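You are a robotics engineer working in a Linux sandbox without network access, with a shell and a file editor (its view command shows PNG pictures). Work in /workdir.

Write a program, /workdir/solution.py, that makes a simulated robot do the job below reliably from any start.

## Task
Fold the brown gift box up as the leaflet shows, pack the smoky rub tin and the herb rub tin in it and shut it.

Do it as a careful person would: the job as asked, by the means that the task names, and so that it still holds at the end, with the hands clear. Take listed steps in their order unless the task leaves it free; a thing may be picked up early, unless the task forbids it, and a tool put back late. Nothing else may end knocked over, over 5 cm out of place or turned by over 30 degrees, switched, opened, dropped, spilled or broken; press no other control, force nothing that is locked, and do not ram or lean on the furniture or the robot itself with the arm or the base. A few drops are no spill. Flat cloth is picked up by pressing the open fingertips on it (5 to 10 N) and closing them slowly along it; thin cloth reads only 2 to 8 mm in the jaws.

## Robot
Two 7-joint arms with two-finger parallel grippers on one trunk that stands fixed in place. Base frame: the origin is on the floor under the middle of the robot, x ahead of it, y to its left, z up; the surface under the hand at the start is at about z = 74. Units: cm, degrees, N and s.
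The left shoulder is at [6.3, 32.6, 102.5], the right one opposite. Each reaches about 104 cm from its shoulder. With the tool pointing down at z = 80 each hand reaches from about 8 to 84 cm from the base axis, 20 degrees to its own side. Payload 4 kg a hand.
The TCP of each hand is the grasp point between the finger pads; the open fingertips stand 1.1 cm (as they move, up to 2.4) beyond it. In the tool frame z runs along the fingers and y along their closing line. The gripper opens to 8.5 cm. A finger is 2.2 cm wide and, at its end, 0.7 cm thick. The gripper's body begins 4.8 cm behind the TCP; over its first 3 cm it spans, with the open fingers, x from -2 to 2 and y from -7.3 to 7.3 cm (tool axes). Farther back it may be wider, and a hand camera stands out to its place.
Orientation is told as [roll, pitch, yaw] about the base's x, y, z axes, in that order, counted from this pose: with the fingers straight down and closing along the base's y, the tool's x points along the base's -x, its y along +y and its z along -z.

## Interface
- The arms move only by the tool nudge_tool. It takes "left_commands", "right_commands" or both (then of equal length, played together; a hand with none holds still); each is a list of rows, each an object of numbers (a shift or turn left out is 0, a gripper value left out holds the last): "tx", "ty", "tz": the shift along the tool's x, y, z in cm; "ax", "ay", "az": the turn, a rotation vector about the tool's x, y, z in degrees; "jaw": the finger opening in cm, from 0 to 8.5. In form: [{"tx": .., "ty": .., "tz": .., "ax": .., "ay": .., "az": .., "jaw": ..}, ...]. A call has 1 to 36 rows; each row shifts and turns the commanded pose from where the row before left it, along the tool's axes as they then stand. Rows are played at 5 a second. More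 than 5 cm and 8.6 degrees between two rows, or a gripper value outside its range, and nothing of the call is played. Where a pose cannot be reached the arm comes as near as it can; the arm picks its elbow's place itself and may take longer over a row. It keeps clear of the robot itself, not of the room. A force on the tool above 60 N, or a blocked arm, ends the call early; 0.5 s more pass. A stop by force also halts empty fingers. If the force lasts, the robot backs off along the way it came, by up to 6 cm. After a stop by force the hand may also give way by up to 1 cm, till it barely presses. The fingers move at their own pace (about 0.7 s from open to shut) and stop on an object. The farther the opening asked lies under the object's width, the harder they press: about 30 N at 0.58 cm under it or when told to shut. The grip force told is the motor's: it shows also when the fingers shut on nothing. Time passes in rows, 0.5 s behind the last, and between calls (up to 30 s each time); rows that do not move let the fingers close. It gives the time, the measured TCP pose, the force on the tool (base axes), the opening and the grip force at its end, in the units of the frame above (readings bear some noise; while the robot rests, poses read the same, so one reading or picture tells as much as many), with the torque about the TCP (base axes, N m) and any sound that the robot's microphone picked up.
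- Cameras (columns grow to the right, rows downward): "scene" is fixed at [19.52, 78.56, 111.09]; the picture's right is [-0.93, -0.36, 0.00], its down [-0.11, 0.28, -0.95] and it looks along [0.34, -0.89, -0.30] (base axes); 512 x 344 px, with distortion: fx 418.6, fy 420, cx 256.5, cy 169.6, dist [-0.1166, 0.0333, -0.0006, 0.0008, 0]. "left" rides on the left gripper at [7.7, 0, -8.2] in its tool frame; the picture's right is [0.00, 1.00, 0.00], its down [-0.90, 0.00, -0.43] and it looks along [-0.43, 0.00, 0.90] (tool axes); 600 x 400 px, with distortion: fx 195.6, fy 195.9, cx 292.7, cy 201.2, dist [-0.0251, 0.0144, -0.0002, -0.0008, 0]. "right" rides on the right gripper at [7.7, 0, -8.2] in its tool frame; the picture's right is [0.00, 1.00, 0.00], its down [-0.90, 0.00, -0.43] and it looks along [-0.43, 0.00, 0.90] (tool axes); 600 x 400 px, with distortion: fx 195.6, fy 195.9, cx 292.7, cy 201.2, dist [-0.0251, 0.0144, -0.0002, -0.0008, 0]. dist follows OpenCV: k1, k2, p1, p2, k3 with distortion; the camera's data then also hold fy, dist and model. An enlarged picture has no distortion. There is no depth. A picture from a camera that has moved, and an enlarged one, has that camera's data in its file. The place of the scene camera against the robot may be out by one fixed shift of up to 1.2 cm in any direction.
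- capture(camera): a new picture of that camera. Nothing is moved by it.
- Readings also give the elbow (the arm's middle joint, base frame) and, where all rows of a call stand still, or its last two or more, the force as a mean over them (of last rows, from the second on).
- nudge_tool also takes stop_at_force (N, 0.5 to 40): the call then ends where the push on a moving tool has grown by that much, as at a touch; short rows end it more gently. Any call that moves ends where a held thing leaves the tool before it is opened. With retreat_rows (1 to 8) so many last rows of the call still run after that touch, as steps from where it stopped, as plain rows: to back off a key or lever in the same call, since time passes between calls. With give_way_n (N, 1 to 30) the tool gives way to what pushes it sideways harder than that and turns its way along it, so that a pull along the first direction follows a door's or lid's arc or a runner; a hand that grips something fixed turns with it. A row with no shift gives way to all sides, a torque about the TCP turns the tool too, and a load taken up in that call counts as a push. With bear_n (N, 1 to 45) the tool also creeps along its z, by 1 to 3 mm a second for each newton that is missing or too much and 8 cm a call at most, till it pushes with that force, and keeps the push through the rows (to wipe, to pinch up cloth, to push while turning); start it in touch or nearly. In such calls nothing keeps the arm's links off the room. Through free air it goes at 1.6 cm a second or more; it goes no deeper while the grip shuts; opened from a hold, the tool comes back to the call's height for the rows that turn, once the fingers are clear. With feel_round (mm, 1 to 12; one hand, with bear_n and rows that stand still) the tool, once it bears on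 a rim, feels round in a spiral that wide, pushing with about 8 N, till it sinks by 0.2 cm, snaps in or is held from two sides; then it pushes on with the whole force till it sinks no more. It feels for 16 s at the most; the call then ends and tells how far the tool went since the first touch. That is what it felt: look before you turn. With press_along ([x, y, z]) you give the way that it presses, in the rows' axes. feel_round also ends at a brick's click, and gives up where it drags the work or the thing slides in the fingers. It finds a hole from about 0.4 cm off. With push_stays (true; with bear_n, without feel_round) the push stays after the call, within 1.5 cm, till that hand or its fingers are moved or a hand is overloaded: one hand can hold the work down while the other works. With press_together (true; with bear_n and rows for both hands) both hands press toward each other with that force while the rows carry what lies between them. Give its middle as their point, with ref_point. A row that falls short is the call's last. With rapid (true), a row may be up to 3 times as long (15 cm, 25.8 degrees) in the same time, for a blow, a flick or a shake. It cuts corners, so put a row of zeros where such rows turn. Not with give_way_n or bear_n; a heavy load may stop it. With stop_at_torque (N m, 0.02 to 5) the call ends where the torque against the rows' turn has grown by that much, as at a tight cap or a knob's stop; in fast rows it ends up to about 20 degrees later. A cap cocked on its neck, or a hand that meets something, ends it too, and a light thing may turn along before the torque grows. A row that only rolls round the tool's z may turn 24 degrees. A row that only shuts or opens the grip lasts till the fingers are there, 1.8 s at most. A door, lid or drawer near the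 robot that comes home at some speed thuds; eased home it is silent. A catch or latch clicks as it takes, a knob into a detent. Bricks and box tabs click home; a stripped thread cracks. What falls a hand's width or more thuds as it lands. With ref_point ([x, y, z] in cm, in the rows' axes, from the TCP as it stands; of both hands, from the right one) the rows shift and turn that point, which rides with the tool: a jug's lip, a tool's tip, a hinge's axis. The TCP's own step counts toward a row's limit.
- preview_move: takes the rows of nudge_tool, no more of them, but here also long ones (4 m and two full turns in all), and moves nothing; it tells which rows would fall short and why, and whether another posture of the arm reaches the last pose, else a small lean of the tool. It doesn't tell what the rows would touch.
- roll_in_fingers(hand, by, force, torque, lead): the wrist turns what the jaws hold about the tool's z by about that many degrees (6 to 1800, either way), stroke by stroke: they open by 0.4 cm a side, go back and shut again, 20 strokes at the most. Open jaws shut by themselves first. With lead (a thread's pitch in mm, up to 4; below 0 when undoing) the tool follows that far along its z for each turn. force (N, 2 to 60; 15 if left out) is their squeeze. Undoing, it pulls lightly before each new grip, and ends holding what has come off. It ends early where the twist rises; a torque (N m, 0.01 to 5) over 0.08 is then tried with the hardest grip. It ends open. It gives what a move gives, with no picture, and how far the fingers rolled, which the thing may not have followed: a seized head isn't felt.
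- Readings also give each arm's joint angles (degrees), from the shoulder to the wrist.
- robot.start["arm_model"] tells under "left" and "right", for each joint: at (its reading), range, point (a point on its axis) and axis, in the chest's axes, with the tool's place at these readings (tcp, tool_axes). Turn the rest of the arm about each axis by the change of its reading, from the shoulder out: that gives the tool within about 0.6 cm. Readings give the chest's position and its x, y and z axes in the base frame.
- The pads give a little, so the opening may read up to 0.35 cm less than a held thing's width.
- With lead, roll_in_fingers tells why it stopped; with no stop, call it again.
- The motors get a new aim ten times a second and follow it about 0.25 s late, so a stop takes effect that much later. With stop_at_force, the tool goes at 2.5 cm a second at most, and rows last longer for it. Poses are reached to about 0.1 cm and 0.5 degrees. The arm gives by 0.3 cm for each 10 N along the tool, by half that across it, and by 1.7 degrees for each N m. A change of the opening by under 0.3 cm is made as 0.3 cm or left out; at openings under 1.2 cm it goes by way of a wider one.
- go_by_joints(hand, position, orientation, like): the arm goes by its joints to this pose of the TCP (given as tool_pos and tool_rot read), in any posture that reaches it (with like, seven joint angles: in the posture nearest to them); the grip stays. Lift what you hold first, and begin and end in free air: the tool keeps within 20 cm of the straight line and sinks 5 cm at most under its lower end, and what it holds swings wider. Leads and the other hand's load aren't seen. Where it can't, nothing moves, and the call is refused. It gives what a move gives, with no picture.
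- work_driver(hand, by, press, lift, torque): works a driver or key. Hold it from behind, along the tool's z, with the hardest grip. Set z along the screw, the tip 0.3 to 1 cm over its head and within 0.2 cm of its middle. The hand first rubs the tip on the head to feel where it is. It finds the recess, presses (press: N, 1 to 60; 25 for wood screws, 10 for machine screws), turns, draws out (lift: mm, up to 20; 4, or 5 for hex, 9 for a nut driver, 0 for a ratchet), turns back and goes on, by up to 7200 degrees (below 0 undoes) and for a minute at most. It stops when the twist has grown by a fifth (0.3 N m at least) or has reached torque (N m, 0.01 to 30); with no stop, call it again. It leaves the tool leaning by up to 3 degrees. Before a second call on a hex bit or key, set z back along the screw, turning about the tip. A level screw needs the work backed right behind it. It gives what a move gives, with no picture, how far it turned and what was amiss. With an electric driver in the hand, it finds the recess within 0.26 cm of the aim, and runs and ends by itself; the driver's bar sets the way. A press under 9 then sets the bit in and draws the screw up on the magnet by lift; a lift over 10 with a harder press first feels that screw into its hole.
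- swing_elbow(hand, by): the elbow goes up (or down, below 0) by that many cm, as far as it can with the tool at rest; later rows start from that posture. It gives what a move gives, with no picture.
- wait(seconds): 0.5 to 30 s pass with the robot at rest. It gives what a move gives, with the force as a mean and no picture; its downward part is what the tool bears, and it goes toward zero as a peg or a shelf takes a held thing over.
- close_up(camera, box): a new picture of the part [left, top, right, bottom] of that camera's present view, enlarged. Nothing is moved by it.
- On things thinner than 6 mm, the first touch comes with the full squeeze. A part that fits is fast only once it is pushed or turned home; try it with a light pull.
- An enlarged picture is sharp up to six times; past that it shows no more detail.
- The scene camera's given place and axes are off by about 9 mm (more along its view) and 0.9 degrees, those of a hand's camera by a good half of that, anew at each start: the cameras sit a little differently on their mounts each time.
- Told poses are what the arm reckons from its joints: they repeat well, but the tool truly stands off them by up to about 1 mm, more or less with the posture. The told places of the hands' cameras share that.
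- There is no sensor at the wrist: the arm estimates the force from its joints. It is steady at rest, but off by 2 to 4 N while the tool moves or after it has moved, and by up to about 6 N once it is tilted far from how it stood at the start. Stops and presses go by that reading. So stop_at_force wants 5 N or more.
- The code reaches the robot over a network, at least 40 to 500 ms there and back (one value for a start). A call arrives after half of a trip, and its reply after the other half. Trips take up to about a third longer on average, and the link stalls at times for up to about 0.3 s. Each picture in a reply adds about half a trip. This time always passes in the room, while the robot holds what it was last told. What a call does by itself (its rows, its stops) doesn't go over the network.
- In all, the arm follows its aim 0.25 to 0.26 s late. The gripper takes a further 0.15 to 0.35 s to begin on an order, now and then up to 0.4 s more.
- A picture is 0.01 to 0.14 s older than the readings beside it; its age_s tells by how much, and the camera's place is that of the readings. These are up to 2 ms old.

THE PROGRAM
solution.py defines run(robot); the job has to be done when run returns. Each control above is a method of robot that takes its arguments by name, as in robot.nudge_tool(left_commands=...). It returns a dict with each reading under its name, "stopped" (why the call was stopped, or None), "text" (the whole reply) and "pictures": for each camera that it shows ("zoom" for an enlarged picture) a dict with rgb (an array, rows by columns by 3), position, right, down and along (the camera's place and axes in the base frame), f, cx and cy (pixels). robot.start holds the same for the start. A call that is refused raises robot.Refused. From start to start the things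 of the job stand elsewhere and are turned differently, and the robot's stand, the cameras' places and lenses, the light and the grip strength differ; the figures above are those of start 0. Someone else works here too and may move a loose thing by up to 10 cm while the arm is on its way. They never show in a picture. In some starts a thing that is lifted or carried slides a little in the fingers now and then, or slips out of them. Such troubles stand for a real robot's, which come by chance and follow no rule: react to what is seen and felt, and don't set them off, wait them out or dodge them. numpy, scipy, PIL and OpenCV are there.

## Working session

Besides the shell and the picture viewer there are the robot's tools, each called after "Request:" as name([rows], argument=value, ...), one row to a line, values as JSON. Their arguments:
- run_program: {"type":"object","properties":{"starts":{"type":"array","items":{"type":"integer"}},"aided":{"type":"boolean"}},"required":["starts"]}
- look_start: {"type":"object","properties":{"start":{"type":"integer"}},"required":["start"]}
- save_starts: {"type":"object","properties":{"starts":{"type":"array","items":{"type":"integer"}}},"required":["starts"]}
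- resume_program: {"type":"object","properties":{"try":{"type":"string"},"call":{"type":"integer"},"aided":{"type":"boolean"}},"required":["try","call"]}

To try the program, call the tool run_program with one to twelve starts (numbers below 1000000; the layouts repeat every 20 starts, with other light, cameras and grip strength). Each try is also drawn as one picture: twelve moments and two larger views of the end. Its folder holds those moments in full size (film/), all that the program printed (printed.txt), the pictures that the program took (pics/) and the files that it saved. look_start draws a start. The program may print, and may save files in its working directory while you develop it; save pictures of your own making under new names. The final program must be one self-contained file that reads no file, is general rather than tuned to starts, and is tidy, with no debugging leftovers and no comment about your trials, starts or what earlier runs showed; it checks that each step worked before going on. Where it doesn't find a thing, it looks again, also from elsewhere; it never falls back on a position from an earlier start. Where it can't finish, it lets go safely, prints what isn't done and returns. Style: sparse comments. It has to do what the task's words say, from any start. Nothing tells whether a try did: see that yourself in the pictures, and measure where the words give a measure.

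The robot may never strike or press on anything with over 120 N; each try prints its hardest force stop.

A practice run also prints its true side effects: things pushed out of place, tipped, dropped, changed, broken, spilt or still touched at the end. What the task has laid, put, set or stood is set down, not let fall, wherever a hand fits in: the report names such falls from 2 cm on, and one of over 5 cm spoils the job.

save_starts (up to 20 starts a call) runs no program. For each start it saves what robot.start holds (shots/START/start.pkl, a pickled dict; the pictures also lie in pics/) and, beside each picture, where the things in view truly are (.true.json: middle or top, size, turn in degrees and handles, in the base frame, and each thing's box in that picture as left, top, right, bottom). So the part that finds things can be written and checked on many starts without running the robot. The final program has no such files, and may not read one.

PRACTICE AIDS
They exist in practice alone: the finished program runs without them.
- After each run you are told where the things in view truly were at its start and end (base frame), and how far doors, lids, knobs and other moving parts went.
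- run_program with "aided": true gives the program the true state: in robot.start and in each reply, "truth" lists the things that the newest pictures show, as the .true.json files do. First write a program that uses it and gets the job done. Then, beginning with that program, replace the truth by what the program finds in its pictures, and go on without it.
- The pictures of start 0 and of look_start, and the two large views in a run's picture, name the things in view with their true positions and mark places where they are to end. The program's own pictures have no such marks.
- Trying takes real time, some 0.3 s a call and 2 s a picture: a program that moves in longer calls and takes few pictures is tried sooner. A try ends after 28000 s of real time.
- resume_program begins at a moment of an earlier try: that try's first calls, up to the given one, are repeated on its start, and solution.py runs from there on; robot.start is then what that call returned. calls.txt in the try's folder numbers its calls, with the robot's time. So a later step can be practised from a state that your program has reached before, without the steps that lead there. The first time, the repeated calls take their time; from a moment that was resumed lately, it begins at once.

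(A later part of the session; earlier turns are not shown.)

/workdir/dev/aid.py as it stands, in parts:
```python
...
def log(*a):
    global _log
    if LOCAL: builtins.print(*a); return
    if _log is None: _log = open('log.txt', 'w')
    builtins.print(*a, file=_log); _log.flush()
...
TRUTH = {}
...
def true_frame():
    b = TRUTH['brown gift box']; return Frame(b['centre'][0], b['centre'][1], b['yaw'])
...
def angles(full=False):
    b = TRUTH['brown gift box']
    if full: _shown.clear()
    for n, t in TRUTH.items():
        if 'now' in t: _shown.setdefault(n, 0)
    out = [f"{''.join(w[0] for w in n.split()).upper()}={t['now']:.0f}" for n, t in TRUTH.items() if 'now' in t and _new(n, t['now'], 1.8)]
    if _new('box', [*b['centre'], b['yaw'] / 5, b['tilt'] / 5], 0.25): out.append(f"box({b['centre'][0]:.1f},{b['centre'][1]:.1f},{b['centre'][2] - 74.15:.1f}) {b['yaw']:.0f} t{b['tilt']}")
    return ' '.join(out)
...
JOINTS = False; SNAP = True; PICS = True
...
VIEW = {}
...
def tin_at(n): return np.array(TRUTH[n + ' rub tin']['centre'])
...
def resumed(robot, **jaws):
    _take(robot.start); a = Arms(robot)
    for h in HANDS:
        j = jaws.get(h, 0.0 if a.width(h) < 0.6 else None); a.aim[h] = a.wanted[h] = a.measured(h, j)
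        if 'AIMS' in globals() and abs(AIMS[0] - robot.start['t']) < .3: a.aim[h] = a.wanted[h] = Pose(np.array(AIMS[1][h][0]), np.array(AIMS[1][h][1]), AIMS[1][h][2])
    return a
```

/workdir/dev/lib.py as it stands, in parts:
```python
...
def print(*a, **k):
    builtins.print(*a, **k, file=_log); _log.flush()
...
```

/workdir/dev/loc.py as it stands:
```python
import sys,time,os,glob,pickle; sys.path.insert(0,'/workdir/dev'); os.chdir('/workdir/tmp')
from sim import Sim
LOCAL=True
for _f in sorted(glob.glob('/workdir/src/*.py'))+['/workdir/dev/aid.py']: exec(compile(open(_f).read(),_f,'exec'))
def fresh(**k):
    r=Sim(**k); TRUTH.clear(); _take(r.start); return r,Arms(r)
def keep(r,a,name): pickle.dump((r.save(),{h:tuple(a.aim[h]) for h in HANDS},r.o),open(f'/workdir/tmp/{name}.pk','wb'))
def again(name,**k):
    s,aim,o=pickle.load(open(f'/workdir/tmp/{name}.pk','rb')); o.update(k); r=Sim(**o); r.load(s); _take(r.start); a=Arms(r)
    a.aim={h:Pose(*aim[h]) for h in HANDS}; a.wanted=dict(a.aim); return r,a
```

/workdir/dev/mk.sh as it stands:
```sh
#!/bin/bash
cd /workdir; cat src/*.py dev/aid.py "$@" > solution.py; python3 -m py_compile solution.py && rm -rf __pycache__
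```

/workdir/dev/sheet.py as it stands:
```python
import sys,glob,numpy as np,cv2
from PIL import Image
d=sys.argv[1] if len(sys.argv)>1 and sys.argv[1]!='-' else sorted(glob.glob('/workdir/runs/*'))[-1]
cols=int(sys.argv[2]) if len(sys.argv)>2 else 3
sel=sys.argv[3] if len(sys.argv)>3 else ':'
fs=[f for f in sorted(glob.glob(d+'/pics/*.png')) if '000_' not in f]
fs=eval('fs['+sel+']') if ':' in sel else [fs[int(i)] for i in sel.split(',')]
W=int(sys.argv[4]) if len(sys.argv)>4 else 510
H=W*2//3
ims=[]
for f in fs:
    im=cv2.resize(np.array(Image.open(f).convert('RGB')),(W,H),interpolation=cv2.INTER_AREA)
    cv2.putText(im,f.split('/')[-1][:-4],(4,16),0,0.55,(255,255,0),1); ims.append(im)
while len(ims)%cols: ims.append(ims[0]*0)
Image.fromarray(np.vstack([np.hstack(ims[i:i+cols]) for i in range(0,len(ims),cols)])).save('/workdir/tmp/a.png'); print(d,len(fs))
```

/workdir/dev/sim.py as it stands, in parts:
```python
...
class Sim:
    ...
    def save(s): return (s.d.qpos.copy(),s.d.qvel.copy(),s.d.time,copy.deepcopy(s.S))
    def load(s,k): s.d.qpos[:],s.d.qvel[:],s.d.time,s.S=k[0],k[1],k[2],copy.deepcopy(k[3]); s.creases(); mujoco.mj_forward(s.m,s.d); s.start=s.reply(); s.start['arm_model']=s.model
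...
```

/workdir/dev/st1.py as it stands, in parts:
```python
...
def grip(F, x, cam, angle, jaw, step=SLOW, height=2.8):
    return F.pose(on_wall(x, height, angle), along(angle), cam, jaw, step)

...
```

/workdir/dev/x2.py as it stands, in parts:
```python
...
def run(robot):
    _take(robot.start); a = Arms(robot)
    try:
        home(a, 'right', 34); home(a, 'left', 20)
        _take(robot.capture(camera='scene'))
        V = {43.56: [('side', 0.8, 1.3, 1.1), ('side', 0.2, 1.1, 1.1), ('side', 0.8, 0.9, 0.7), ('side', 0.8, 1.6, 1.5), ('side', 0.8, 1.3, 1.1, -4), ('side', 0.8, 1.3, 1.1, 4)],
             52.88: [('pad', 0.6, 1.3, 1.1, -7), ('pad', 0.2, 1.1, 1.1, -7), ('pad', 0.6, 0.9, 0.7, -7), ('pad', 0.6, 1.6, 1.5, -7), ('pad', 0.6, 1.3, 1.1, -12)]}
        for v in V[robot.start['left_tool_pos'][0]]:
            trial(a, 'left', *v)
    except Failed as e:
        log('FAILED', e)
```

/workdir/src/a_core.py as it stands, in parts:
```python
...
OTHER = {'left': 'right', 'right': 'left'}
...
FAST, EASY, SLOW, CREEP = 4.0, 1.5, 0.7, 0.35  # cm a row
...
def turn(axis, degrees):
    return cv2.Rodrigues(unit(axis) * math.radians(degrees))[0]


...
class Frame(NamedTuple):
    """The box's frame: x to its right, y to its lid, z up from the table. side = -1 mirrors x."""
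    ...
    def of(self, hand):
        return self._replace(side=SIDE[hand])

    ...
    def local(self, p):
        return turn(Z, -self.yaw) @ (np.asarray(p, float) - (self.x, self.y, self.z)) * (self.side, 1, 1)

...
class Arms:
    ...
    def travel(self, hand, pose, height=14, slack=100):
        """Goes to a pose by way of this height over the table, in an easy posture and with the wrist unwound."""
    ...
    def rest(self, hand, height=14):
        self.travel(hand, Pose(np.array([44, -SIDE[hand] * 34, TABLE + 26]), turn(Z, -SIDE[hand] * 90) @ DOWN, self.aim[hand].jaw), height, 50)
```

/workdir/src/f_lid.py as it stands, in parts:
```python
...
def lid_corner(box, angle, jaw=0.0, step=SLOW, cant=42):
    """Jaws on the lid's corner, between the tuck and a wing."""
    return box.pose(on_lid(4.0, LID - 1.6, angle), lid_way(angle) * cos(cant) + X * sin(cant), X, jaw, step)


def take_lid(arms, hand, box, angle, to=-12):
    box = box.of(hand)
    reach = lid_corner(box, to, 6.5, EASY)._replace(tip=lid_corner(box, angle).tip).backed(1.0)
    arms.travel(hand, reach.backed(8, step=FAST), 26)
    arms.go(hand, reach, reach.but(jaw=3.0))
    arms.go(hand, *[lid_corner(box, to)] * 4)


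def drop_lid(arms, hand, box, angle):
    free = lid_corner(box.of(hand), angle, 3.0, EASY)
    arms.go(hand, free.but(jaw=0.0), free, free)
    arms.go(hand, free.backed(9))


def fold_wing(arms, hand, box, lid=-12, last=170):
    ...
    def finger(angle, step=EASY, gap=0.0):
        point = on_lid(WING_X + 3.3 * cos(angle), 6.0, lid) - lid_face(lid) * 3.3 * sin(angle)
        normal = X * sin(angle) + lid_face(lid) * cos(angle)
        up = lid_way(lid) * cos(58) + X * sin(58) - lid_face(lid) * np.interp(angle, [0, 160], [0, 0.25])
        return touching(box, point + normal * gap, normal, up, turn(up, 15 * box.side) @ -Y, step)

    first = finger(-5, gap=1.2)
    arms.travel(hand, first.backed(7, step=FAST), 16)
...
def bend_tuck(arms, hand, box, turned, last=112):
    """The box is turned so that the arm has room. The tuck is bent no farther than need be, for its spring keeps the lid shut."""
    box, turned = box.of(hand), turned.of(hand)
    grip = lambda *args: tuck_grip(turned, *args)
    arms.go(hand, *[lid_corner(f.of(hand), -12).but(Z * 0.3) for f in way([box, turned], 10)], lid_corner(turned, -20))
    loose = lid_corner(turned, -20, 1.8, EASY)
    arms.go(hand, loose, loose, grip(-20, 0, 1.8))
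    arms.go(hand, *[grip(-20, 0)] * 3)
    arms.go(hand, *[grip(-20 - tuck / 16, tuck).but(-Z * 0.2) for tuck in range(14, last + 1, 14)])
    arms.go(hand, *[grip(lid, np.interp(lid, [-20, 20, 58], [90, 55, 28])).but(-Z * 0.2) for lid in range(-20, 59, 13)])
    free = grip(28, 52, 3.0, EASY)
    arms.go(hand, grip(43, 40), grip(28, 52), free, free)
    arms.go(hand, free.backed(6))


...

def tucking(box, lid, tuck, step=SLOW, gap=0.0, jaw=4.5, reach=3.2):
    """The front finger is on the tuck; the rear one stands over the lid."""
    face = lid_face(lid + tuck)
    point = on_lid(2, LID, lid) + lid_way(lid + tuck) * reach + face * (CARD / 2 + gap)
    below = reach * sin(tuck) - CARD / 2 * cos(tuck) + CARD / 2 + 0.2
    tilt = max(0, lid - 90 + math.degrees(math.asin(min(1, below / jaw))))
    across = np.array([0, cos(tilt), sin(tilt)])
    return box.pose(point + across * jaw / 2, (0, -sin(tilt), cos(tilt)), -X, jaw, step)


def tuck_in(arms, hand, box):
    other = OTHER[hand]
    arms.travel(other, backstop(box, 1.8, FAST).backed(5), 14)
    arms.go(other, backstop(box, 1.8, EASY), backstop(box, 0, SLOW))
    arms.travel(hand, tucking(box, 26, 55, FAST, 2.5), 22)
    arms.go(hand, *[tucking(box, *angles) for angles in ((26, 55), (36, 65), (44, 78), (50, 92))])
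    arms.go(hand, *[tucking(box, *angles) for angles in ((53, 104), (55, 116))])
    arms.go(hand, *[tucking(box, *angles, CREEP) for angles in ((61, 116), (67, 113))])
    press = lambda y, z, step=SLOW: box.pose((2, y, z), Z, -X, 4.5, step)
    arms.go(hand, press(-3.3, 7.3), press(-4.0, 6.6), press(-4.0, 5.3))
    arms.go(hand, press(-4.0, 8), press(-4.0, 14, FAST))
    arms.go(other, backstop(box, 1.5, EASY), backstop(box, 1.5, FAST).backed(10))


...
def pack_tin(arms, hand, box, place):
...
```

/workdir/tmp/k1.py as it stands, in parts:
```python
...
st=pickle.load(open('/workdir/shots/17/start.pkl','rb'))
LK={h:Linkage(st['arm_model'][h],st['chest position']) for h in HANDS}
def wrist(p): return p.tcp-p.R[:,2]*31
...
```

```bash
cd /workdir; python3 - <<'E'
s=open('src/f_lid.py').read()
s=s.replace("turn(up, 15 * box.side) @ -Y, step)\n\n    first = finger(-5","turn(up, 35 * box.side) @ -Y, step)\n\n    first = finger(-5")
s=s.replace("    other = OTHER[hand]\n    arms.travel(other, backstop","    box, other = box.of(OTHER[hand]), OTHER[hand]\n    arms.travel(other, backstop")
s=s.replace("def tucking(box, lid, tuck, step=SLOW, gap=0.0, jaw=4.5, reach=3.2):","def tucking(box, lid, tuck, step=SLOW, gap=0.0, jaw=4.5, reach=3.2):")
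open('src/f_lid.py','w').write(s)
E
cat > dev/x6.py <<'E'
def lidchain(a, F, P3=Frame(46, -20, 315)):
    take_lid(a, 'left', F, TRUTH['lid']['now']); fold_wing(a, 'right', F); drop_lid(a, 'left', F, -18); a.rest('left', 26)
    take_lid(a, 'right', F, TRUTH['lid']['now']); fold_wing(a, 'left', F); a.rest('left')
    bend_tuck(a, 'right', F, P3); tuck_in(a, 'right', P3)
    a.rest('left'); a.rest('right'); log(angles(True))
def run(robot):
    global JOINTS
    a = resumed(robot); F = true_frame()
    VIEW.update({k: ((0,), dict(at=(0, 0, 9), half=15)) for k in ('pack_tin3', 'fold_wing1', 'bend_tuck4', 'tuck_in3', 'tuck_in4', 'tuck_in7')})
    try:
        pack_tin(a, 'left', F, tin_at('smoky')); a.rest('left'); pack_tin(a, 'right', F, tin_at('herb')); log(F.local(tin_at('smoky')), F.local(tin_at('herb')))
        a.rest('right'); lidchain(a, true_frame())
    except Failed as e: log('FAILED', e)
E
cat > tmp/t8.py <<'E'
exec(open('/workdir/dev/loc.py').read()); exec(open('/workdir/dev/x6.py').read())
r,a=again('s3'); a.rest('right'); JOINTS=True
lidchain(a,true_frame()); log(r.S['span']['tuck flap'])
E
python3 tmp/t8.py | sed 's/[LR]pad2*:[A-Za-z]*=[0-9]*//g'
```

```text
takelid1 300s FW=83 BW=87 L=-21 ROW=89 RWT=92 RIW=87 RFE=90 RBE=90 LOW=89 LWT=92 LIW=87 LFE=90 LBE=90 box(48.0,-9.9,0.0) -90 t0 L:F0,0,0 w3.04 q[ 12  50  -7  74 -44  62 -87] R:F0,0,0 w5.60 q[-21  13 -24  98   6  70  86]  | 
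takelid2 302s BW=91 L=-13 L:w0.27 q[ 13  48  -7  78 -45  59 -86] R:q[-21  13 -24  98   6  70  86]  | Lspring:TF=0    
foldwing1 313s RLW=163 L:q[ 13  48  -7  78 -45  59 -86] R:w0.64 q[-10  44   2 110 -73  62 -79]  |     Rfollower:RLW=2 
foldwing2 316s RLW=93 L:q[ 13  48  -7  78 -45  59 -86] R:w0.39 q[-20  44   8  96 -55  83 -88]  |     
droplid1 317s L=-23 L:w2.81 q[ 13  53  -6  70 -44  67 -92] R:w0.75 q[-20  44   8  96 -55  83 -88]  |    
droplid2 318s  L:q[  8  49  -5  65 -42  78 -94] R:w0.44 q[-20  44   8  96 -55  83 -88]  | 
takelid1 326s  L:q[-21  13 -24  97   6  71  86] R:w3.04 q[ -4  47   0  80 -43  74 -70]  | 
takelid2 328s L=-13 L:q[-21  13 -24  97   6  71  86] R:w0.27 q[ -4  45   0  84 -44  72 -69]  | Rspring:TF=0    
foldwing1 336s LLW=160 box(48.3,-9.9,0.0) -91 t0 L:w0.73 q[-20  64 -59 107 -26   7 160] R:q[ -4  45   0  84 -44  72 -69]  |     
foldwing2 338s LLW=90 L:w0.54 q[-36  57 -57 104 -22  34 161] R:q[ -4  45   0  84 -44  72 -69]  |     
bendtuck1 344s L=-21 box(46.0,-19.9,0.0) -45 t0 L:q[-22  13 -26  97   6  71  85] R:q6=117 q[ -2  73 -31  30   0 117 -71]  |     R-LIMIT6=117
bendtuck2 347s L=-23 L:w0.75 q[-22  13 -26  97   6  71  85] R:w1.66 q[  7  58 -27  47  10 104 -76]  | R-LIMIT6=115    
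bendtuck3 349s L=-21 L:w0.16 q[-22  13 -26  97   6  71  85] R:w0.24 q[  7  58 -27  47  10 104 -76]  |  
bendtuck4 354s L=-27 TF=112 L:w0.37 q[-22  13 -26  97   6  71  85] R:F1,1,5 q[-66 103 -75 122  14   7   4]  |  
bendtuck5 360s L=58 TF=28 L:w0.21 q[-22  13 -26  97   6  71  85] R:q[-90 106 -67 125  17  25  11]  |  
bendtuck6 363s L=26 TF=55 L:w0.37 q[-22  13 -26  97   6  71  85] R:F0,0,0 w2.83 q[-80  95 -72 128  12  15   2]  |  
bendtuck7 364s  L:w0.16 q[-22  13 -26  97   6  71  85] R:q[-90  93 -73 126  11  27   3]  | 
tuckin1 370s  L:w0.76 q7=170 q[-14  93 -67 115   1 -30 170] R:q[-90  93 -73 126  11  27   3]  | 
tuckin2 377s L=51 TF=91 L:w0.39 q7=170 q[-14  93 -67 115   1 -30 170] R:w4.42 q[-19  27 -43 123  27  28 -87]  | 
tuckin3 378s L=55 TF=113 L:w0.74 q7=170 q[-14  93 -67 115   1 -30 170] R:q[-15  29 -39 122  30  26 -90]  |  
tuckin4 380s L=66 TF=110 L:w0.21 q7=170 q[-14  93 -67 115   1 -30 170] R:q[-18  28 -32 136  36  -1 -89]  |  
tuckin5 382s L=92 TF=87 box(45.6,-20.4,0.0) -43 t0 L:w0.38 q7=170 q[-14  93 -67 115   1 -30 170] R:F1,1,8 q[ -7  35 -34 117  32  37 -94]  |   
tuckin6 384s  L:w0.60 q7=170 q[-14  93 -67 115   1 -30 170] R:F0,0,0 q[-14  26 -43 111  22  51 -86]  | 
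tuckin7 386s  L:w0.40 q7=170 q[-30  88 -67 126   2 -25 170] R:q[-14  26 -43 111  22  51 -86]  | 
FW=83 BW=91 L=90 TF=88 ROW=89 RWT=91 RIW=87 RFE=90 RBE=90 RLW=93 LOW=89 LWT=91 LIW=87 LFE=90 LBE=90 LLW=90 box(45.6,-20.4,0.0) -43 t0
[np.float64(-2.6393211024109022), np.float64(113.30077194519326)]
```

```bash
cd /workdir; python3 - <<'E'
s=open('src/f_lid.py').read()
s=s.replace("lid_corner(turned, -20))","lid_corner(turned, -12))").replace("lid_corner(turned, -20, 1.8, EASY)","lid_corner(turned, -15, 1.8, EASY)").replace("grip(-20, 0, 1.8)","grip(-15, 0, 1.8)").replace("[grip(-20, 0)]","[grip(-15, 0)]").replace("grip(-20 - tuck / 16, tuck)","grip(-15 - tuck / 9, tuck)")
open('src/f_lid.py','w').write(s)
E
sed -i 's/Frame(46, -20, 315)/Frame(45, -21, 315)/' dev/x6.py; python3 tmp/t8.py | sed 's/[LR]pad2*:[A-Za-z]*=[0-9]*//g' | grep -E "LIMIT|UNRE|FW=|TRUNK"; dev/mk.sh dev/x6.py
```

```text
takelid1 300s FW=83 BW=87 L=-21 ROW=89 RWT=92 RIW=87 RFE=90 RBE=90 LOW=89 LWT=92 LIW=87 LFE=90 LBE=90 box(48.0,-9.9,0.0) -90 t0 L:F0,0,0 w3.04 q[ 12  50  -7  74 -44  62 -87] R:F0,0,0 w5.60 q[-21  13 -24  98   6  70  86]  | 
FW=83 BW=91 L=90 TF=88 ROW=89 RWT=91 RIW=87 RFE=90 RBE=90 RLW=93 LOW=89 LWT=91 LIW=87 LFE=90 LBE=90 LLW=90 box(44.6,-21.3,0.0) -43 t0
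```

Request:
resume_program(try="033_start17", call=128, aided=true)

```text
start 17: the program ran to its end; ended at 526 s after 71 calls; force stops 0; side effects: none; picture: runs/034_start17/film.png
truly, at the start (base frame, cm): brown gift box middle [43.9, 5.0, 74.1], turned -88.0 degrees; smoky rub tin middle [46.5, 32.0, 75.2], turned -59.0 degrees; brown gift box inside top [44.3, 5.0, 74.3], turned -88.0 degrees; herb rub tin middle [39.4, -22.8, 75.2], turned -53.0 degrees; brown gift box right inner wall middle [44.4, -12.2, 74.1], turned to -0.0 degrees (shut 90.0, open 0.0); brown gift box right wall top middle [44.3, -9.2, 74.1], turned to -0.0 degrees (shut 90.0, open 0.0); brown gift box right back ear middle [51.9, -5.0, 74.1], turned to 0.0 degrees (shut 90.0, open 0.0); brown gift box right outer wall middle [44.2, -6.1, 74.1], turned to -0.0 degrees (shut 90.0, open 0.0); brown gift box right lid wing middle [59.8, -3.7, 74.1], turned to 0.0 degrees (shut 90.0, open 0.0); brown gift box right front ear middle [36.4, -5.5, 74.1], turned to -0.0 degrees (shut 90.0, open 0.0); brown gift box back wall middle [51.8, 5.2, 74.1], turned to -0.0 degrees (shut 90.0, open 0.0); brown gift box left inner wall middle [43.3, 22.2, 74.1], turned to -0.0 degrees (shut 90.0, open 0.0); brown gift box left wall top middle [43.4, 19.2, 74.1], turned to -0.0 degrees (shut 90.0, open 0.0); brown gift box lid middle [59.5, 5.5, 74.1], turned to -0.0 degrees (shut 90.0, open 0.0); brown gift box left outer wall middle [43.5, 16.1, 74.1], turned to -0.0 degrees (shut 90.0, open 0.0); brown gift box left back ear middle [51.3, 15.5, 74.1], turned to 0.0 degrees (shut 90.0, open 0.0)
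truly, at the end (base frame, cm): brown gift box middle [44.2, -21.3, 74.1], turned -44.0 degrees; brown gift box inside top [44.5, -21.0, 74.3], turned -44.0 degrees; brown gift box right wall top middle [50.0, -26.9, 79.7], turned to 79.0 degrees (shut 90.0, open 0.0); brown gift box right front ear middle [47.9, -29.0, 76.8], turned to 89.4 degrees (shut 90.0, open 0.0); brown gift box lid middle [44.3, -21.3, 79.4], turned to 91.3 degrees (shut 90.0, open 0.0); brown gift box right lid wing middle [49.5, -26.3, 77.4], turned to 89.0 degrees (shut 90.0, open 0.0); brown gift box right inner wall middle [49.7, -26.6, 77.1], turned to 100.1 degrees (shut 90.0, open 0.0); brown gift box right outer wall middle [50.2, -27.1, 76.9], turned to 89.6 degrees (shut 90.0, open 0.0); brown gift box front wall middle [40.6, -25.0, 76.9], turned to 87.8 degrees (shut 90.0, open 0.0); brown gift box tuck flap middle [40.8, -24.8, 76.8], turned to 88.2 degrees (shut 90.0, open 0.0); brown gift box right back ear middle [52.0, -24.8, 76.7], turned to 89.5 degrees (shut 90.0, open 0.0); brown gift box left wall top middle [38.5, -15.7, 79.7], turned to 78.9 degrees (shut 90.0, open 0.0); brown gift box back wall middle [47.8, -17.6, 76.9], turned to 91.4 degrees (shut 90.0, open 0.0); brown gift box left lid wing middle [39.1, -16.2, 77.4], turned to 88.9 degrees (shut 90.0, open 0.0); brown gift box left front ear middle [36.4, -17.8, 76.8], turned to 89.4 degrees (shut 90.0, open 0.0); brown gift box left inner wall middle [38.8, -15.9, 77.1], turned to 100.2 degrees (shut 90.0, open 0.0)
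truly, parts that move: brown gift box right inner wall turns from 90 (shut) to 0 (open) degrees: -0 at the start, -0 to 111.3 on the way, 100.1 at the end; brown gift box right wall top turns from 90 (shut) to 0 (open) degrees: -0 at the start, -0 to 87.1 on the way, 79 at the end; brown gift box right back ear turns from 90 (shut) to 0 (open) degrees: 0 at the start, 0 to 89.9 on the way, 89.5 at the end; brown gift box right outer wall turns from 90 (shut) to 0 (open) degrees: -0 at the start, -0 to 90.4 on the way, 89.6 at the end; brown gift box right lid wing turns from 90 (shut) to 0 (open) degrees: 0 at the start, 0 to 171.9 on the way, 89 at the end; brown gift box right front ear turns from 90 (shut) to 0 (open) degrees: -0 at the start, -0 to 89.8 on the way, 89.4 at the end; brown gift box back wall turns from 90 (shut) to 0 (open) degrees: -0 at the start, -0 to 91.4 on the way, 91.4 at the end; brown gift box left inner wall turns from 90 (shut) to 0 (open) degrees: -0 at the start, -0 to 110.2 on the way, 100.2 at the end
```

```bash
cd /workdir; cat runs/034_start17/log.txt | cut -c1-200; python3 dev/sheet.py - 3 : 480
```

```text
packtin1 341s RWT=79 ROW=90 RFE=89 RIW=100 RBE=89 L=-28 FW=90 BW=89 LWT=77 LOW=90 LFE=90 LBE=90 box(47.6,-9.7,-0.1) -89 t0 L:F-2,3,-1 w8.08 R:F0,0,-1 w3.00 
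packtin2 343s  L:w5.00 
packtin3 350s LIW=102 
packtin4 352s  L:w5.72 
packtin5 354s  
packtin6 378s  R:w8.04 
packtin7 380s  R:w5.00 
packtin8 387s  
packtin9 388s  R:w5.72 
packtin10 390s  
[-2.89432259  0.35056629  1.5       ] [2.90130356 0.04937279 1.5       ]
takelid1 415s  L:w3.00 
takelid2 418s L=-13 BW=91 box(47.6,-9.8,-0.1) -91 t0 L:F2,1,6 w0.28 
foldwing1 429s RLW=172 R:w0.00 
foldwing2 432s RLW=89 
droplid1 433s L=-24 L:F-2,0,1 w3.00 
droplid2 435s  
takelid1 454s  R:w3.04 
takelid2 456s L=-14 R:w0.32 
foldwing1 464s LLW=163 L:w0.00 
foldwing2 466s LLW=85 
bendtuck1 472s box(45.1,-21.1,-0.1) -45 t0 
bendtuck2 475s L=-19 R:w1.80 
bendtuck3 477s L=-17 R:w0.28 
bendtuck4 482s TF=113 L=-30 box(44.6,-20.9,-0.1) -45 t0 
bendtuck5 489s TF=28 L=57 LLW=88 
bendtuck6 492s TF=51 L=25 LLW=85 box(45.0,-20.7,-0.1) -45 t0 R:w3.00 
bendtuck7 494s  
tuckin1 499s  
tuckin2 507s TF=86 L=49 LLW=88 R:w4.52 
tuckin3 509s TF=107 L=53 
tuckin4 511s L=64 R:q4=138 
tuckin5 514s TF=88 L=91 LWT=79 box(44.2,-21.3,-0.1) -44 t0 R:F0,0,5 
tuckin6 516s  R:F-1,1,-3 
tuckin7 517s  
RLW=89 RWT=79 ROW=90 RFE=89 RIW=100 RBE=90 TF=88 L=91 FW=88 BW=91 LWT=79 LLW=89 LOW=90 LFE=89 LBE=90 LIW=100 box(44.2,-21.3,-0.1) -44 t0
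/workdir/runs/034_start17 8
```

View /workdir/tmp/a.png

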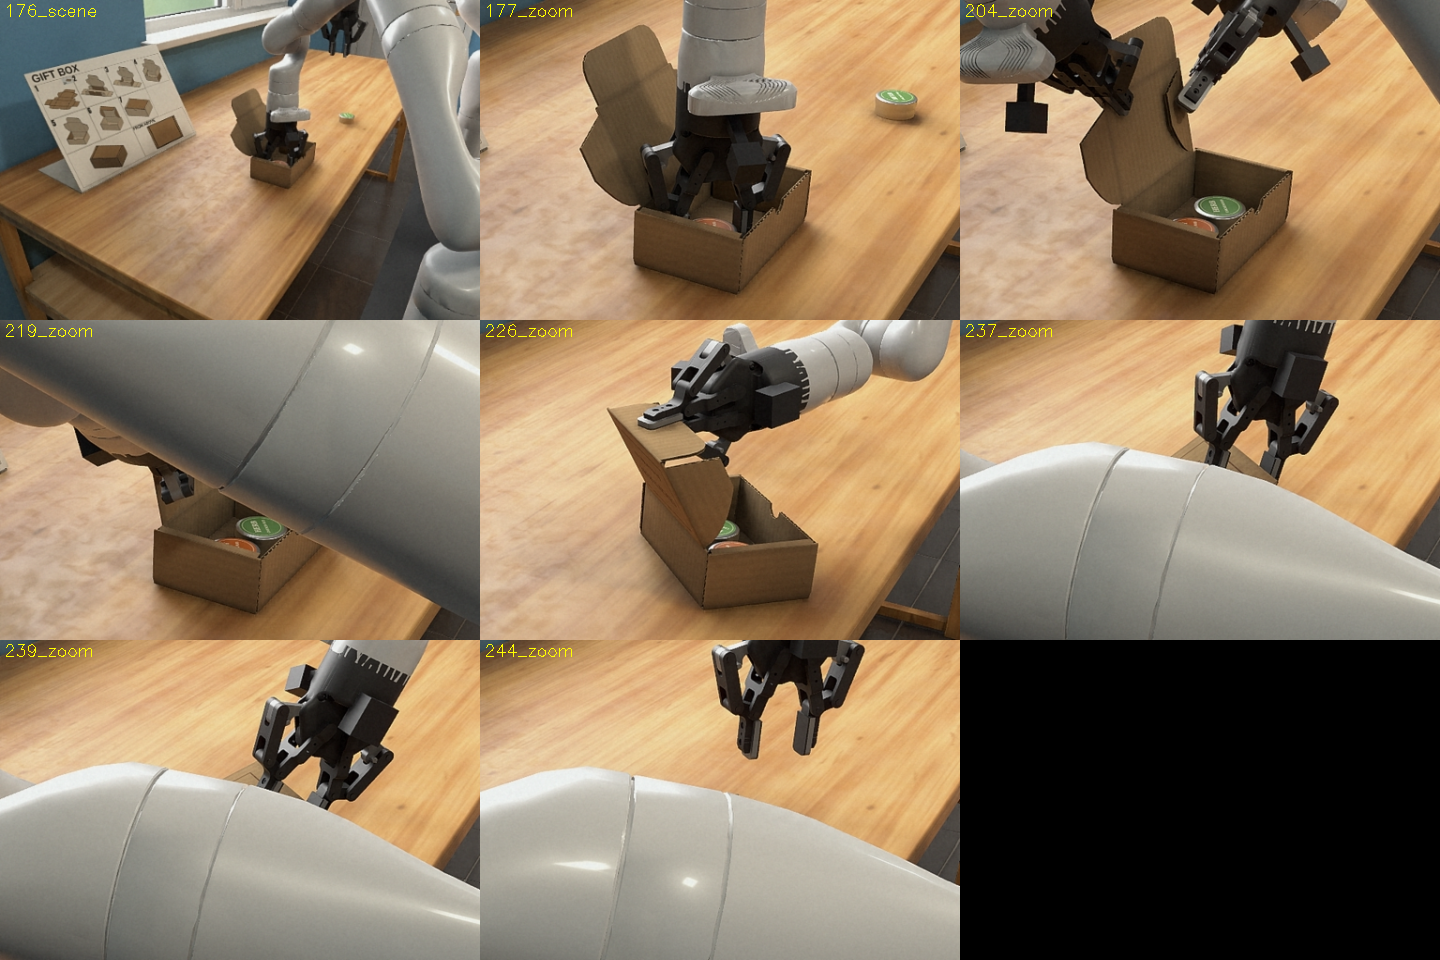

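```bash
cd /workdir; ls runs/034_start17/film
python3 -c "
from PIL import Image
im=Image.open('runs/034_start17/film.png'); print(im.size); w,h=im.size; im.crop((0,int(h*0.55),w,h)).resize((1200,int(h*0.45*1200/w))).save('tmp/a.png')"
```

```text
00_211s.png
01_237s.png
02_250s.png
03_278s.png
04_293s.png
05_333s.png
06_350s.png
07_390s.png
08_413s.png
09_459s.png
10_489s.png
11_526s.png
(1280, 1000)
```

View /workdir/tmp/a.png

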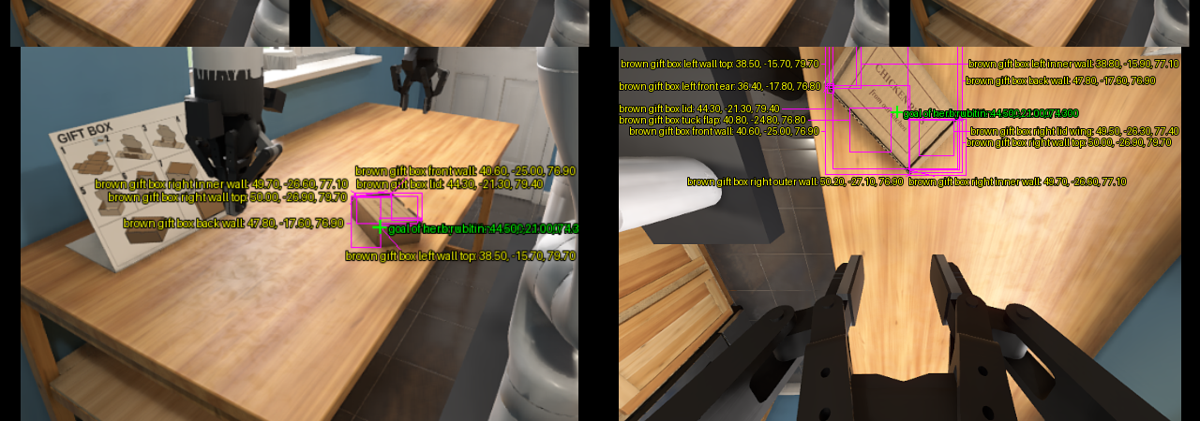

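```bash
cd /workdir; python3 - <<'E'
import json,glob,pickle,numpy as np,cv2
from PIL import Image
for n in range(20):
    seen={}
    for f in glob.glob(f'shots/{n}/pics/*.true.json'):
        T=json.load(open(f)); T=T['things'] if isinstance(T,dict) and 'things' in T else T
        for t in T: seen[t['name']]=t
    st=pickle.load(open(f'shots/{n}/start.pkl','rb')); l=seen.get('gift box leaflet'); b=seen['brown gift box']
    print(n,b['centre'][:2],b['yaw'],'leaf',l and (l['centre'][:2],l['yaw']),'cam',np.round(st['pictures']['scene']['position']),'L',np.round(st['left_tool_pos']),'R',np.round(st['right_tool_pos']))
print({k:(v if k!='rgb' else v.shape) for k,v in st['pictures']['left'].items()})
ims=[cv2.putText(cv2.resize(pickle.load(open(f'shots/{n}/start.pkl','rb'))['pictures']['scene']['rgb'],(384,258),interpolation=cv2.INTER_AREA),str(n),(4,20),0,.7,(255,255,0),2) for n in range(20)]
Image.fromarray(np.vstack([np.hstack(ims[i:i+4]) for i in range(0,20,4)])).save('tmp/a.png')
E
```

```text
0 [44.9, 11.0] -150.0 leaf None cam [ 20.  79. 111.] L [ 48.  26. 106.] R [ 45.  -9. 107.]
1 [50.9, 0.1] -139.0 leaf None cam [ 11. -73. 108.] L [ 51.  19. 101.] R [ 51. -20.  98.]
2 [44.8, -7.0] -148.0 leaf None cam [  60. -102.  113.] L [ 45.  11. 106.] R [ 53. -34.  98.]
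3 [51.8, -11.8] -30.0 leaf None cam [ 42.  70. 119.] L [ 45.  11. 104.] R [ 47. -28. 107.]
4 [45.7, -3.9] -39.0 leaf None cam [  5. -76. 121.] L [ 44.  14. 106.] R [ 51. -19.  98.]
5 [35.3, 3.8] -72.0 leaf None cam [ 32. -82. 125.] L [ 49.  23. 103.] R [ 50. -21. 101.]
6 [42.4, 0.7] -156.0 leaf ([77.5, -10.0], -85.0) cam [   0. -109.  129.] L [51. 18. 98.] R [ 53. -24.  99.]
7 [39.3, -10.9] -114.0 leaf None cam [ 36.  67. 119.] L [ 37.   3. 106.] R [ 53. -45. 106.]
8 [38.4, 4.8] -27.0 leaf None cam [ 26.  88. 110.] L [ 51.  36. 102.] R [ 45.  -9. 108.]
9 [43.1, -1.8] 179.0 leaf None cam [ 27.  63. 115.] L [ 43.  15. 107.] R [ 51. -36. 107.]
10 [43.7, -10.2] -110.0 leaf None cam [ 32. -90. 106.] L [ 44.  13. 107.] R [ 53. -38. 100.]
11 [41.8, -0.5] -92.0 leaf None cam [ -7. -93. 133.] L [ 52.  16. 102.] R [ 50. -22. 102.]
12 [49.8, 5.1] -15.0 leaf None cam [ 41. -77. 106.] L [51. 36. 98.] R [ 45. -10. 103.]
13 [37.8, 0.3] -161.0 leaf ([71.7, -4.2], -93.0) cam [ -13. -118.  119.] L [ 51.  19. 104.] R [ 54. -31.  99.]
14 [34.9, 15.3] -124.0 leaf None cam [ 36. -73. 116.] L [ 53.  46. 101.] R [38. -2. 99.]
15 [56.6, 11.6] -126.0 leaf None cam [ 119. -100.  119.] L [ 48.  26. 104.] R [ 53. -13. 101.]
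16 [50.5, -6.4] 146.0 leaf None cam [ 19.  75. 124.] L [52. 16. 99.] R [ 49. -25. 106.]
17 [43.9, 5.0] -88.0 leaf None cam [ 10.  74. 125.] L [ 46.  28. 107.] R [ 51. -18.  98.]
18 [51.1, -3.8] -89.0 leaf None cam [   7. -121.  125.] L [ 52.  16. 100.] R [ 50. -38. 101.]
19 [40.8, -17.5] -56.0 leaf None cam [ 28. 110. 134.] L [ 37.   3. 105.] R [ 45. -50. 108.]
{'position': array([ 29.83,   2.96, 113.69]), 'right': array([-8.0e-04,  1.0e+00, -1.8e-03]), 'down': array([0.903 , 0.0014, 0.4296]), 'along': array([ 0.4296, -0.0013, -0.903 ]), 'f': 195.6, 'cx': 292.7, 'cy': 201.2, 'fy': 195.9, 'dist': array([-0.0251,  0.0144, -0.0002, -0.0008,  0.    ]), 'model': 'radial', 'age_s': 0.112, 'rgb': (400, 600, 3)}
```

View /workdir/tmp/a.png

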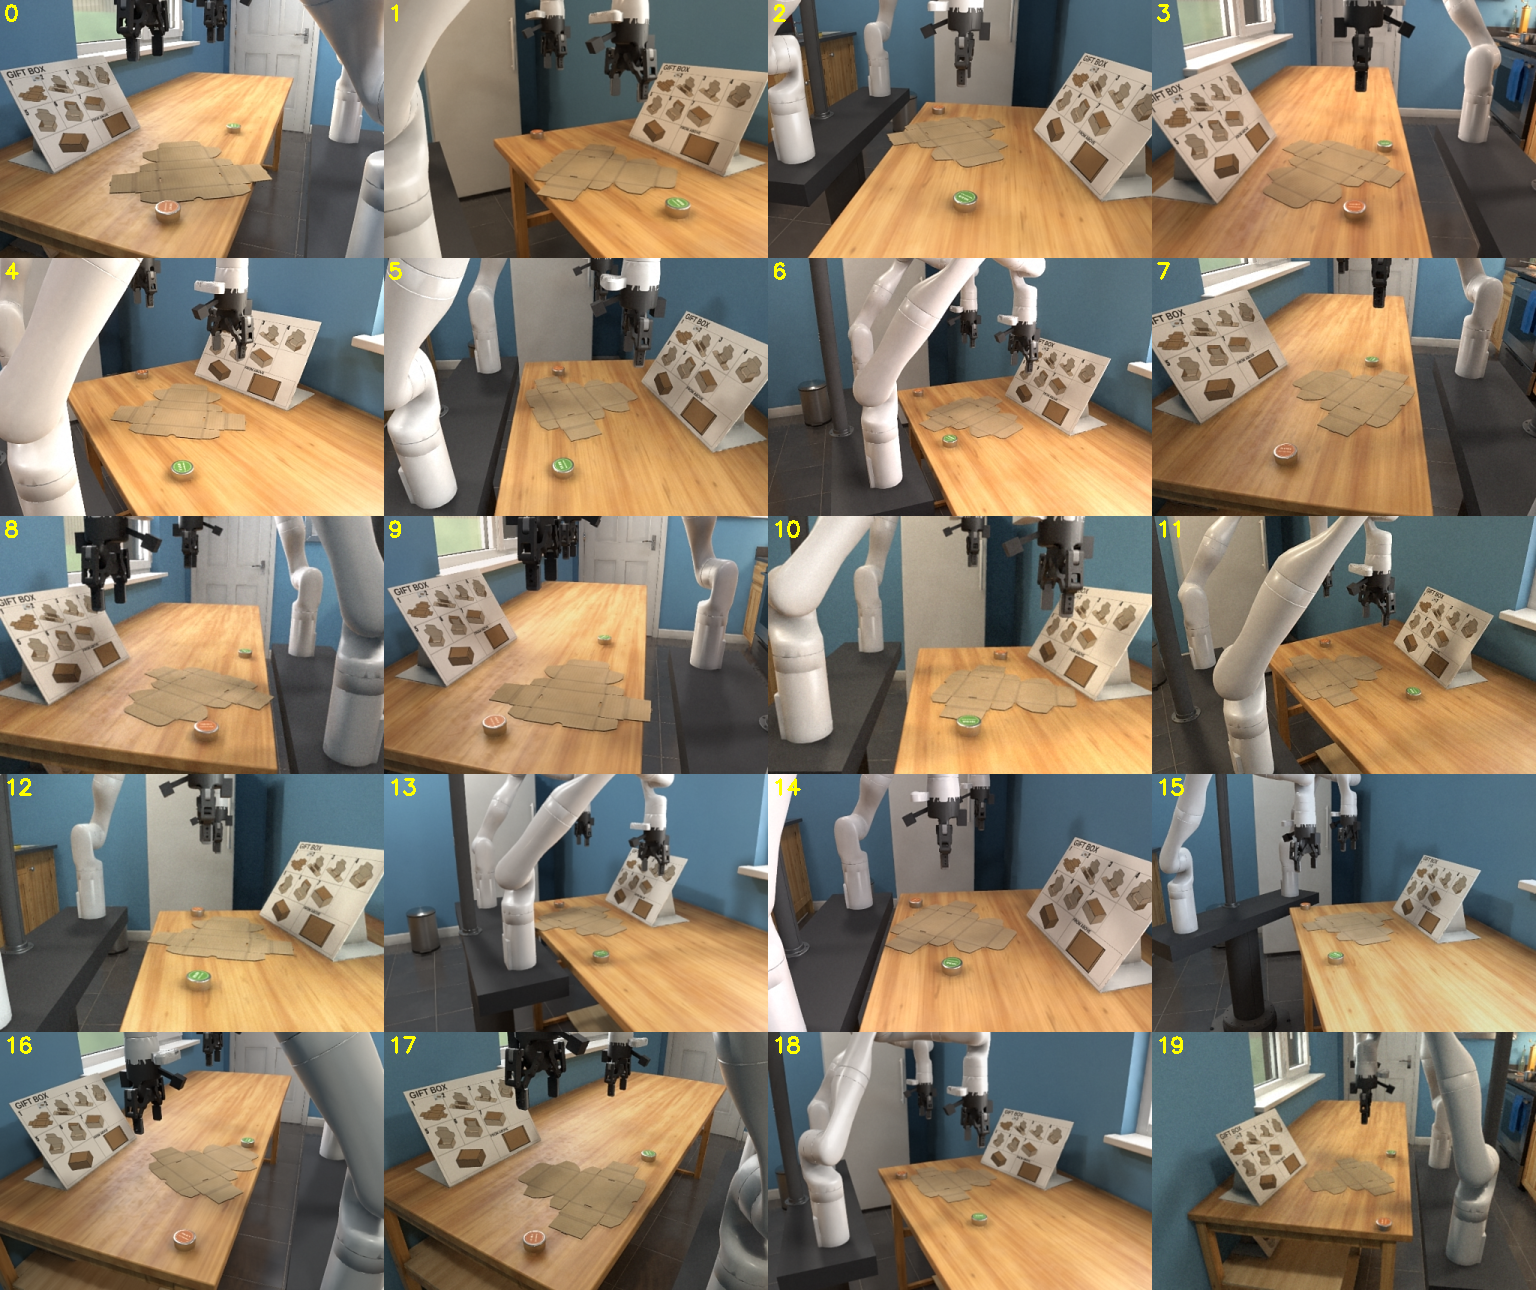

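```bash
cd /workdir; python3 - <<'E'
import pickle,numpy as np,cv2
from PIL import Image
ims=[]
for n in (0,2,5,10,14,15):
    st=pickle.load(open(f'shots/{n}/start.pkl','rb'))
    for c in ('right','left'): ims.append(cv2.putText(cv2.resize(st['pictures'][c]['rgb'],(390,260),interpolation=cv2.INTER_AREA),f'{n} {c}',(4,20),0,.7,(255,255,0),2))
Image.fromarray(np.vstack([np.hstack(ims[i:i+4]) for i in range(0,12,4)])).save('tmp/a.png')
E
```

```text
(no output)
```

View /workdir/tmp/a.png

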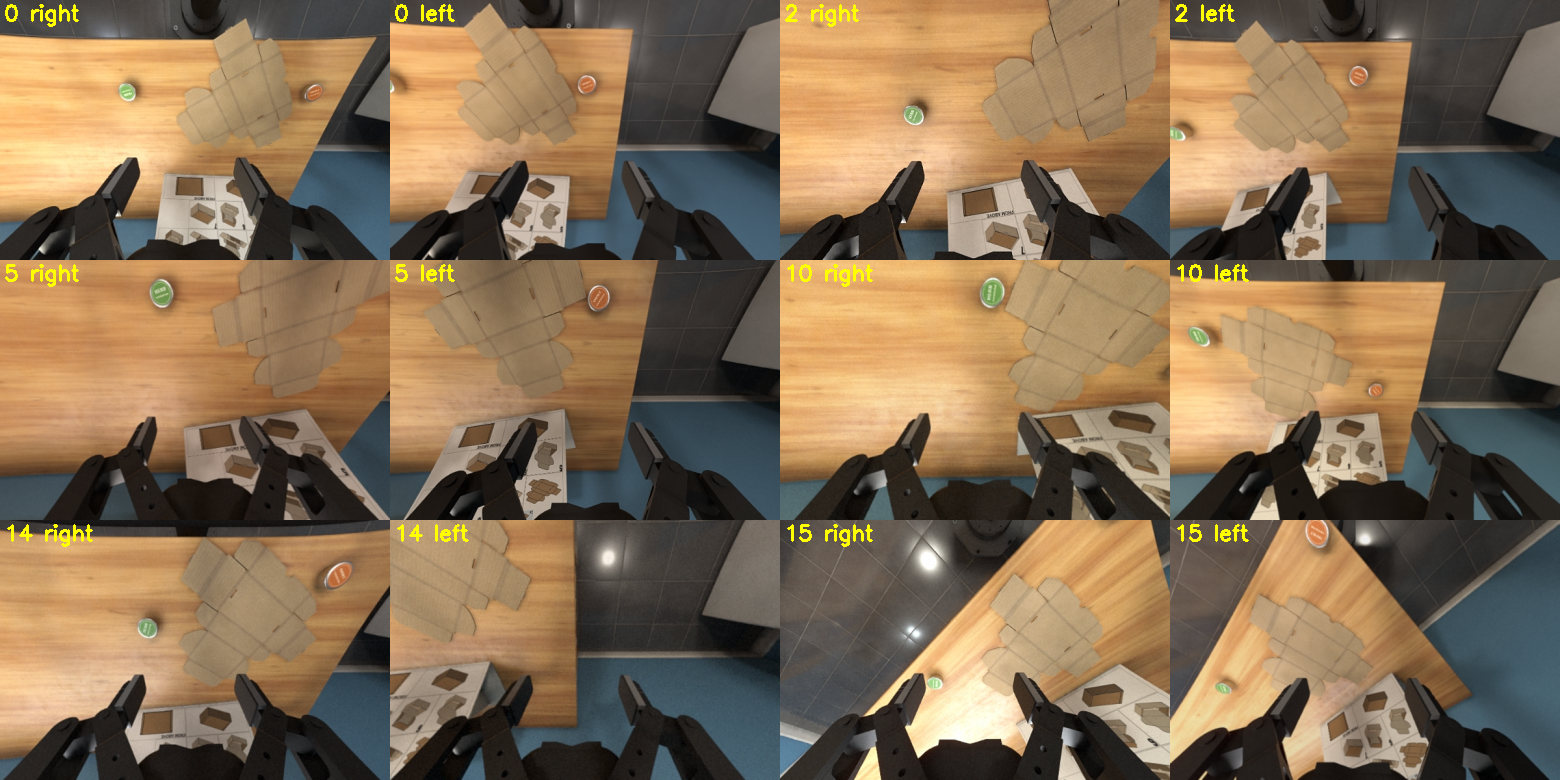

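```bash
cd /workdir; python3 - <<'E'
import pickle,numpy as np,glob
from scipy.spatial.transform import Rotation
for n in list(range(20))+[29,49,69,89,109]:
    st=pickle.load(open(f'shots/{n}/start.pkl','rb')); out=[]
    for c in ('scene','left','right'):
        p=st['pictures'][c]; out.append(f"{p.get('model')} {p['rgb'].shape[1]} f{p['f']:.0f} k{np.round(p['dist'][:2],2)}")
    p=st['pictures']['left']; R=Rotation.from_euler('xyz',st['left_tool_rot'],degrees=True).as_matrix()@np.diag([-1,1,-1.])
    if n%3==0: print(n,*out,np.round(R.T@(p['position']-st['left_tool_pos']),1),np.round(R.T@p['along'],2))
E
cat runs/034_start17/pics/177_zoom.json | head -c 600
```

```text
0 radial 512 f419 k[-0.12  0.03] radial 600 f196 k[-0.03  0.01] radial 600 f196 k[-0.03  0.01] [ 7.7  0.  -8.2] [-0.43  0.    0.9 ]
3 radial 512 f411 k[-0.12  0.03] radial 600 f196 k[-0.03  0.01] radial 600 f196 k[-0.03  0.01] [ 7.7 -0.  -8.2] [-0.43 -0.    0.9 ]
6 radial 512 f419 k[-0.12  0.03] radial 600 f196 k[-0.03  0.01] radial 600 f196 k[-0.03  0.01] [ 7.7  0.1 -8.2] [-0.43 -0.    0.9 ]
9 radial 512 f419 k[-0.12  0.03] radial 600 f196 k[-0.03  0.01] radial 600 f196 k[-0.03  0.01] [ 7.7 -0.  -8.2] [-0.43  0.    0.9 ]
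12 radial 512 f419 k[-0.12  0.03] radial 600 f196 k[-0.03  0.01] radial 600 f196 k[-0.03  0.01] [ 7.6  0.  -8.2] [-0.43 -0.    0.9 ]
15 radial 512 f419 k[-0.12  0.03] radial 600 f196 k[-0.03  0.01] radial 600 f196 k[-0.03  0.01] [ 7.7  0.  -8.2] [-0.43  0.    0.9 ]
18 radial 512 f419 k[-0.12  0.03] radial 600 f196 k[-0.03  0.01] radial 600 f196 k[-0.03  0.01] [ 7.7 -0.  -8.2] [-0.43 -0.    0.9 ]
69 radial 512 f419 k[-0.12  0.03] radial 600 f196 k[-0.03  0.01] radial 600 f196 k[-0.03  0.01] [ 7.4 -0.  -7.6] [-0.43 -0.    0.9 ]
{"position": [9.54, 73.84, 125.04], "right": [-0.8567, -0.5157, 0.0], "down": [-0.238, 0.3953, -0.8872], "along": [0.4575, -0.7601, -0.4614], "f": 1126.5, "cx": 135.7, "cy": 227.3, "age_s": 0.012}
```

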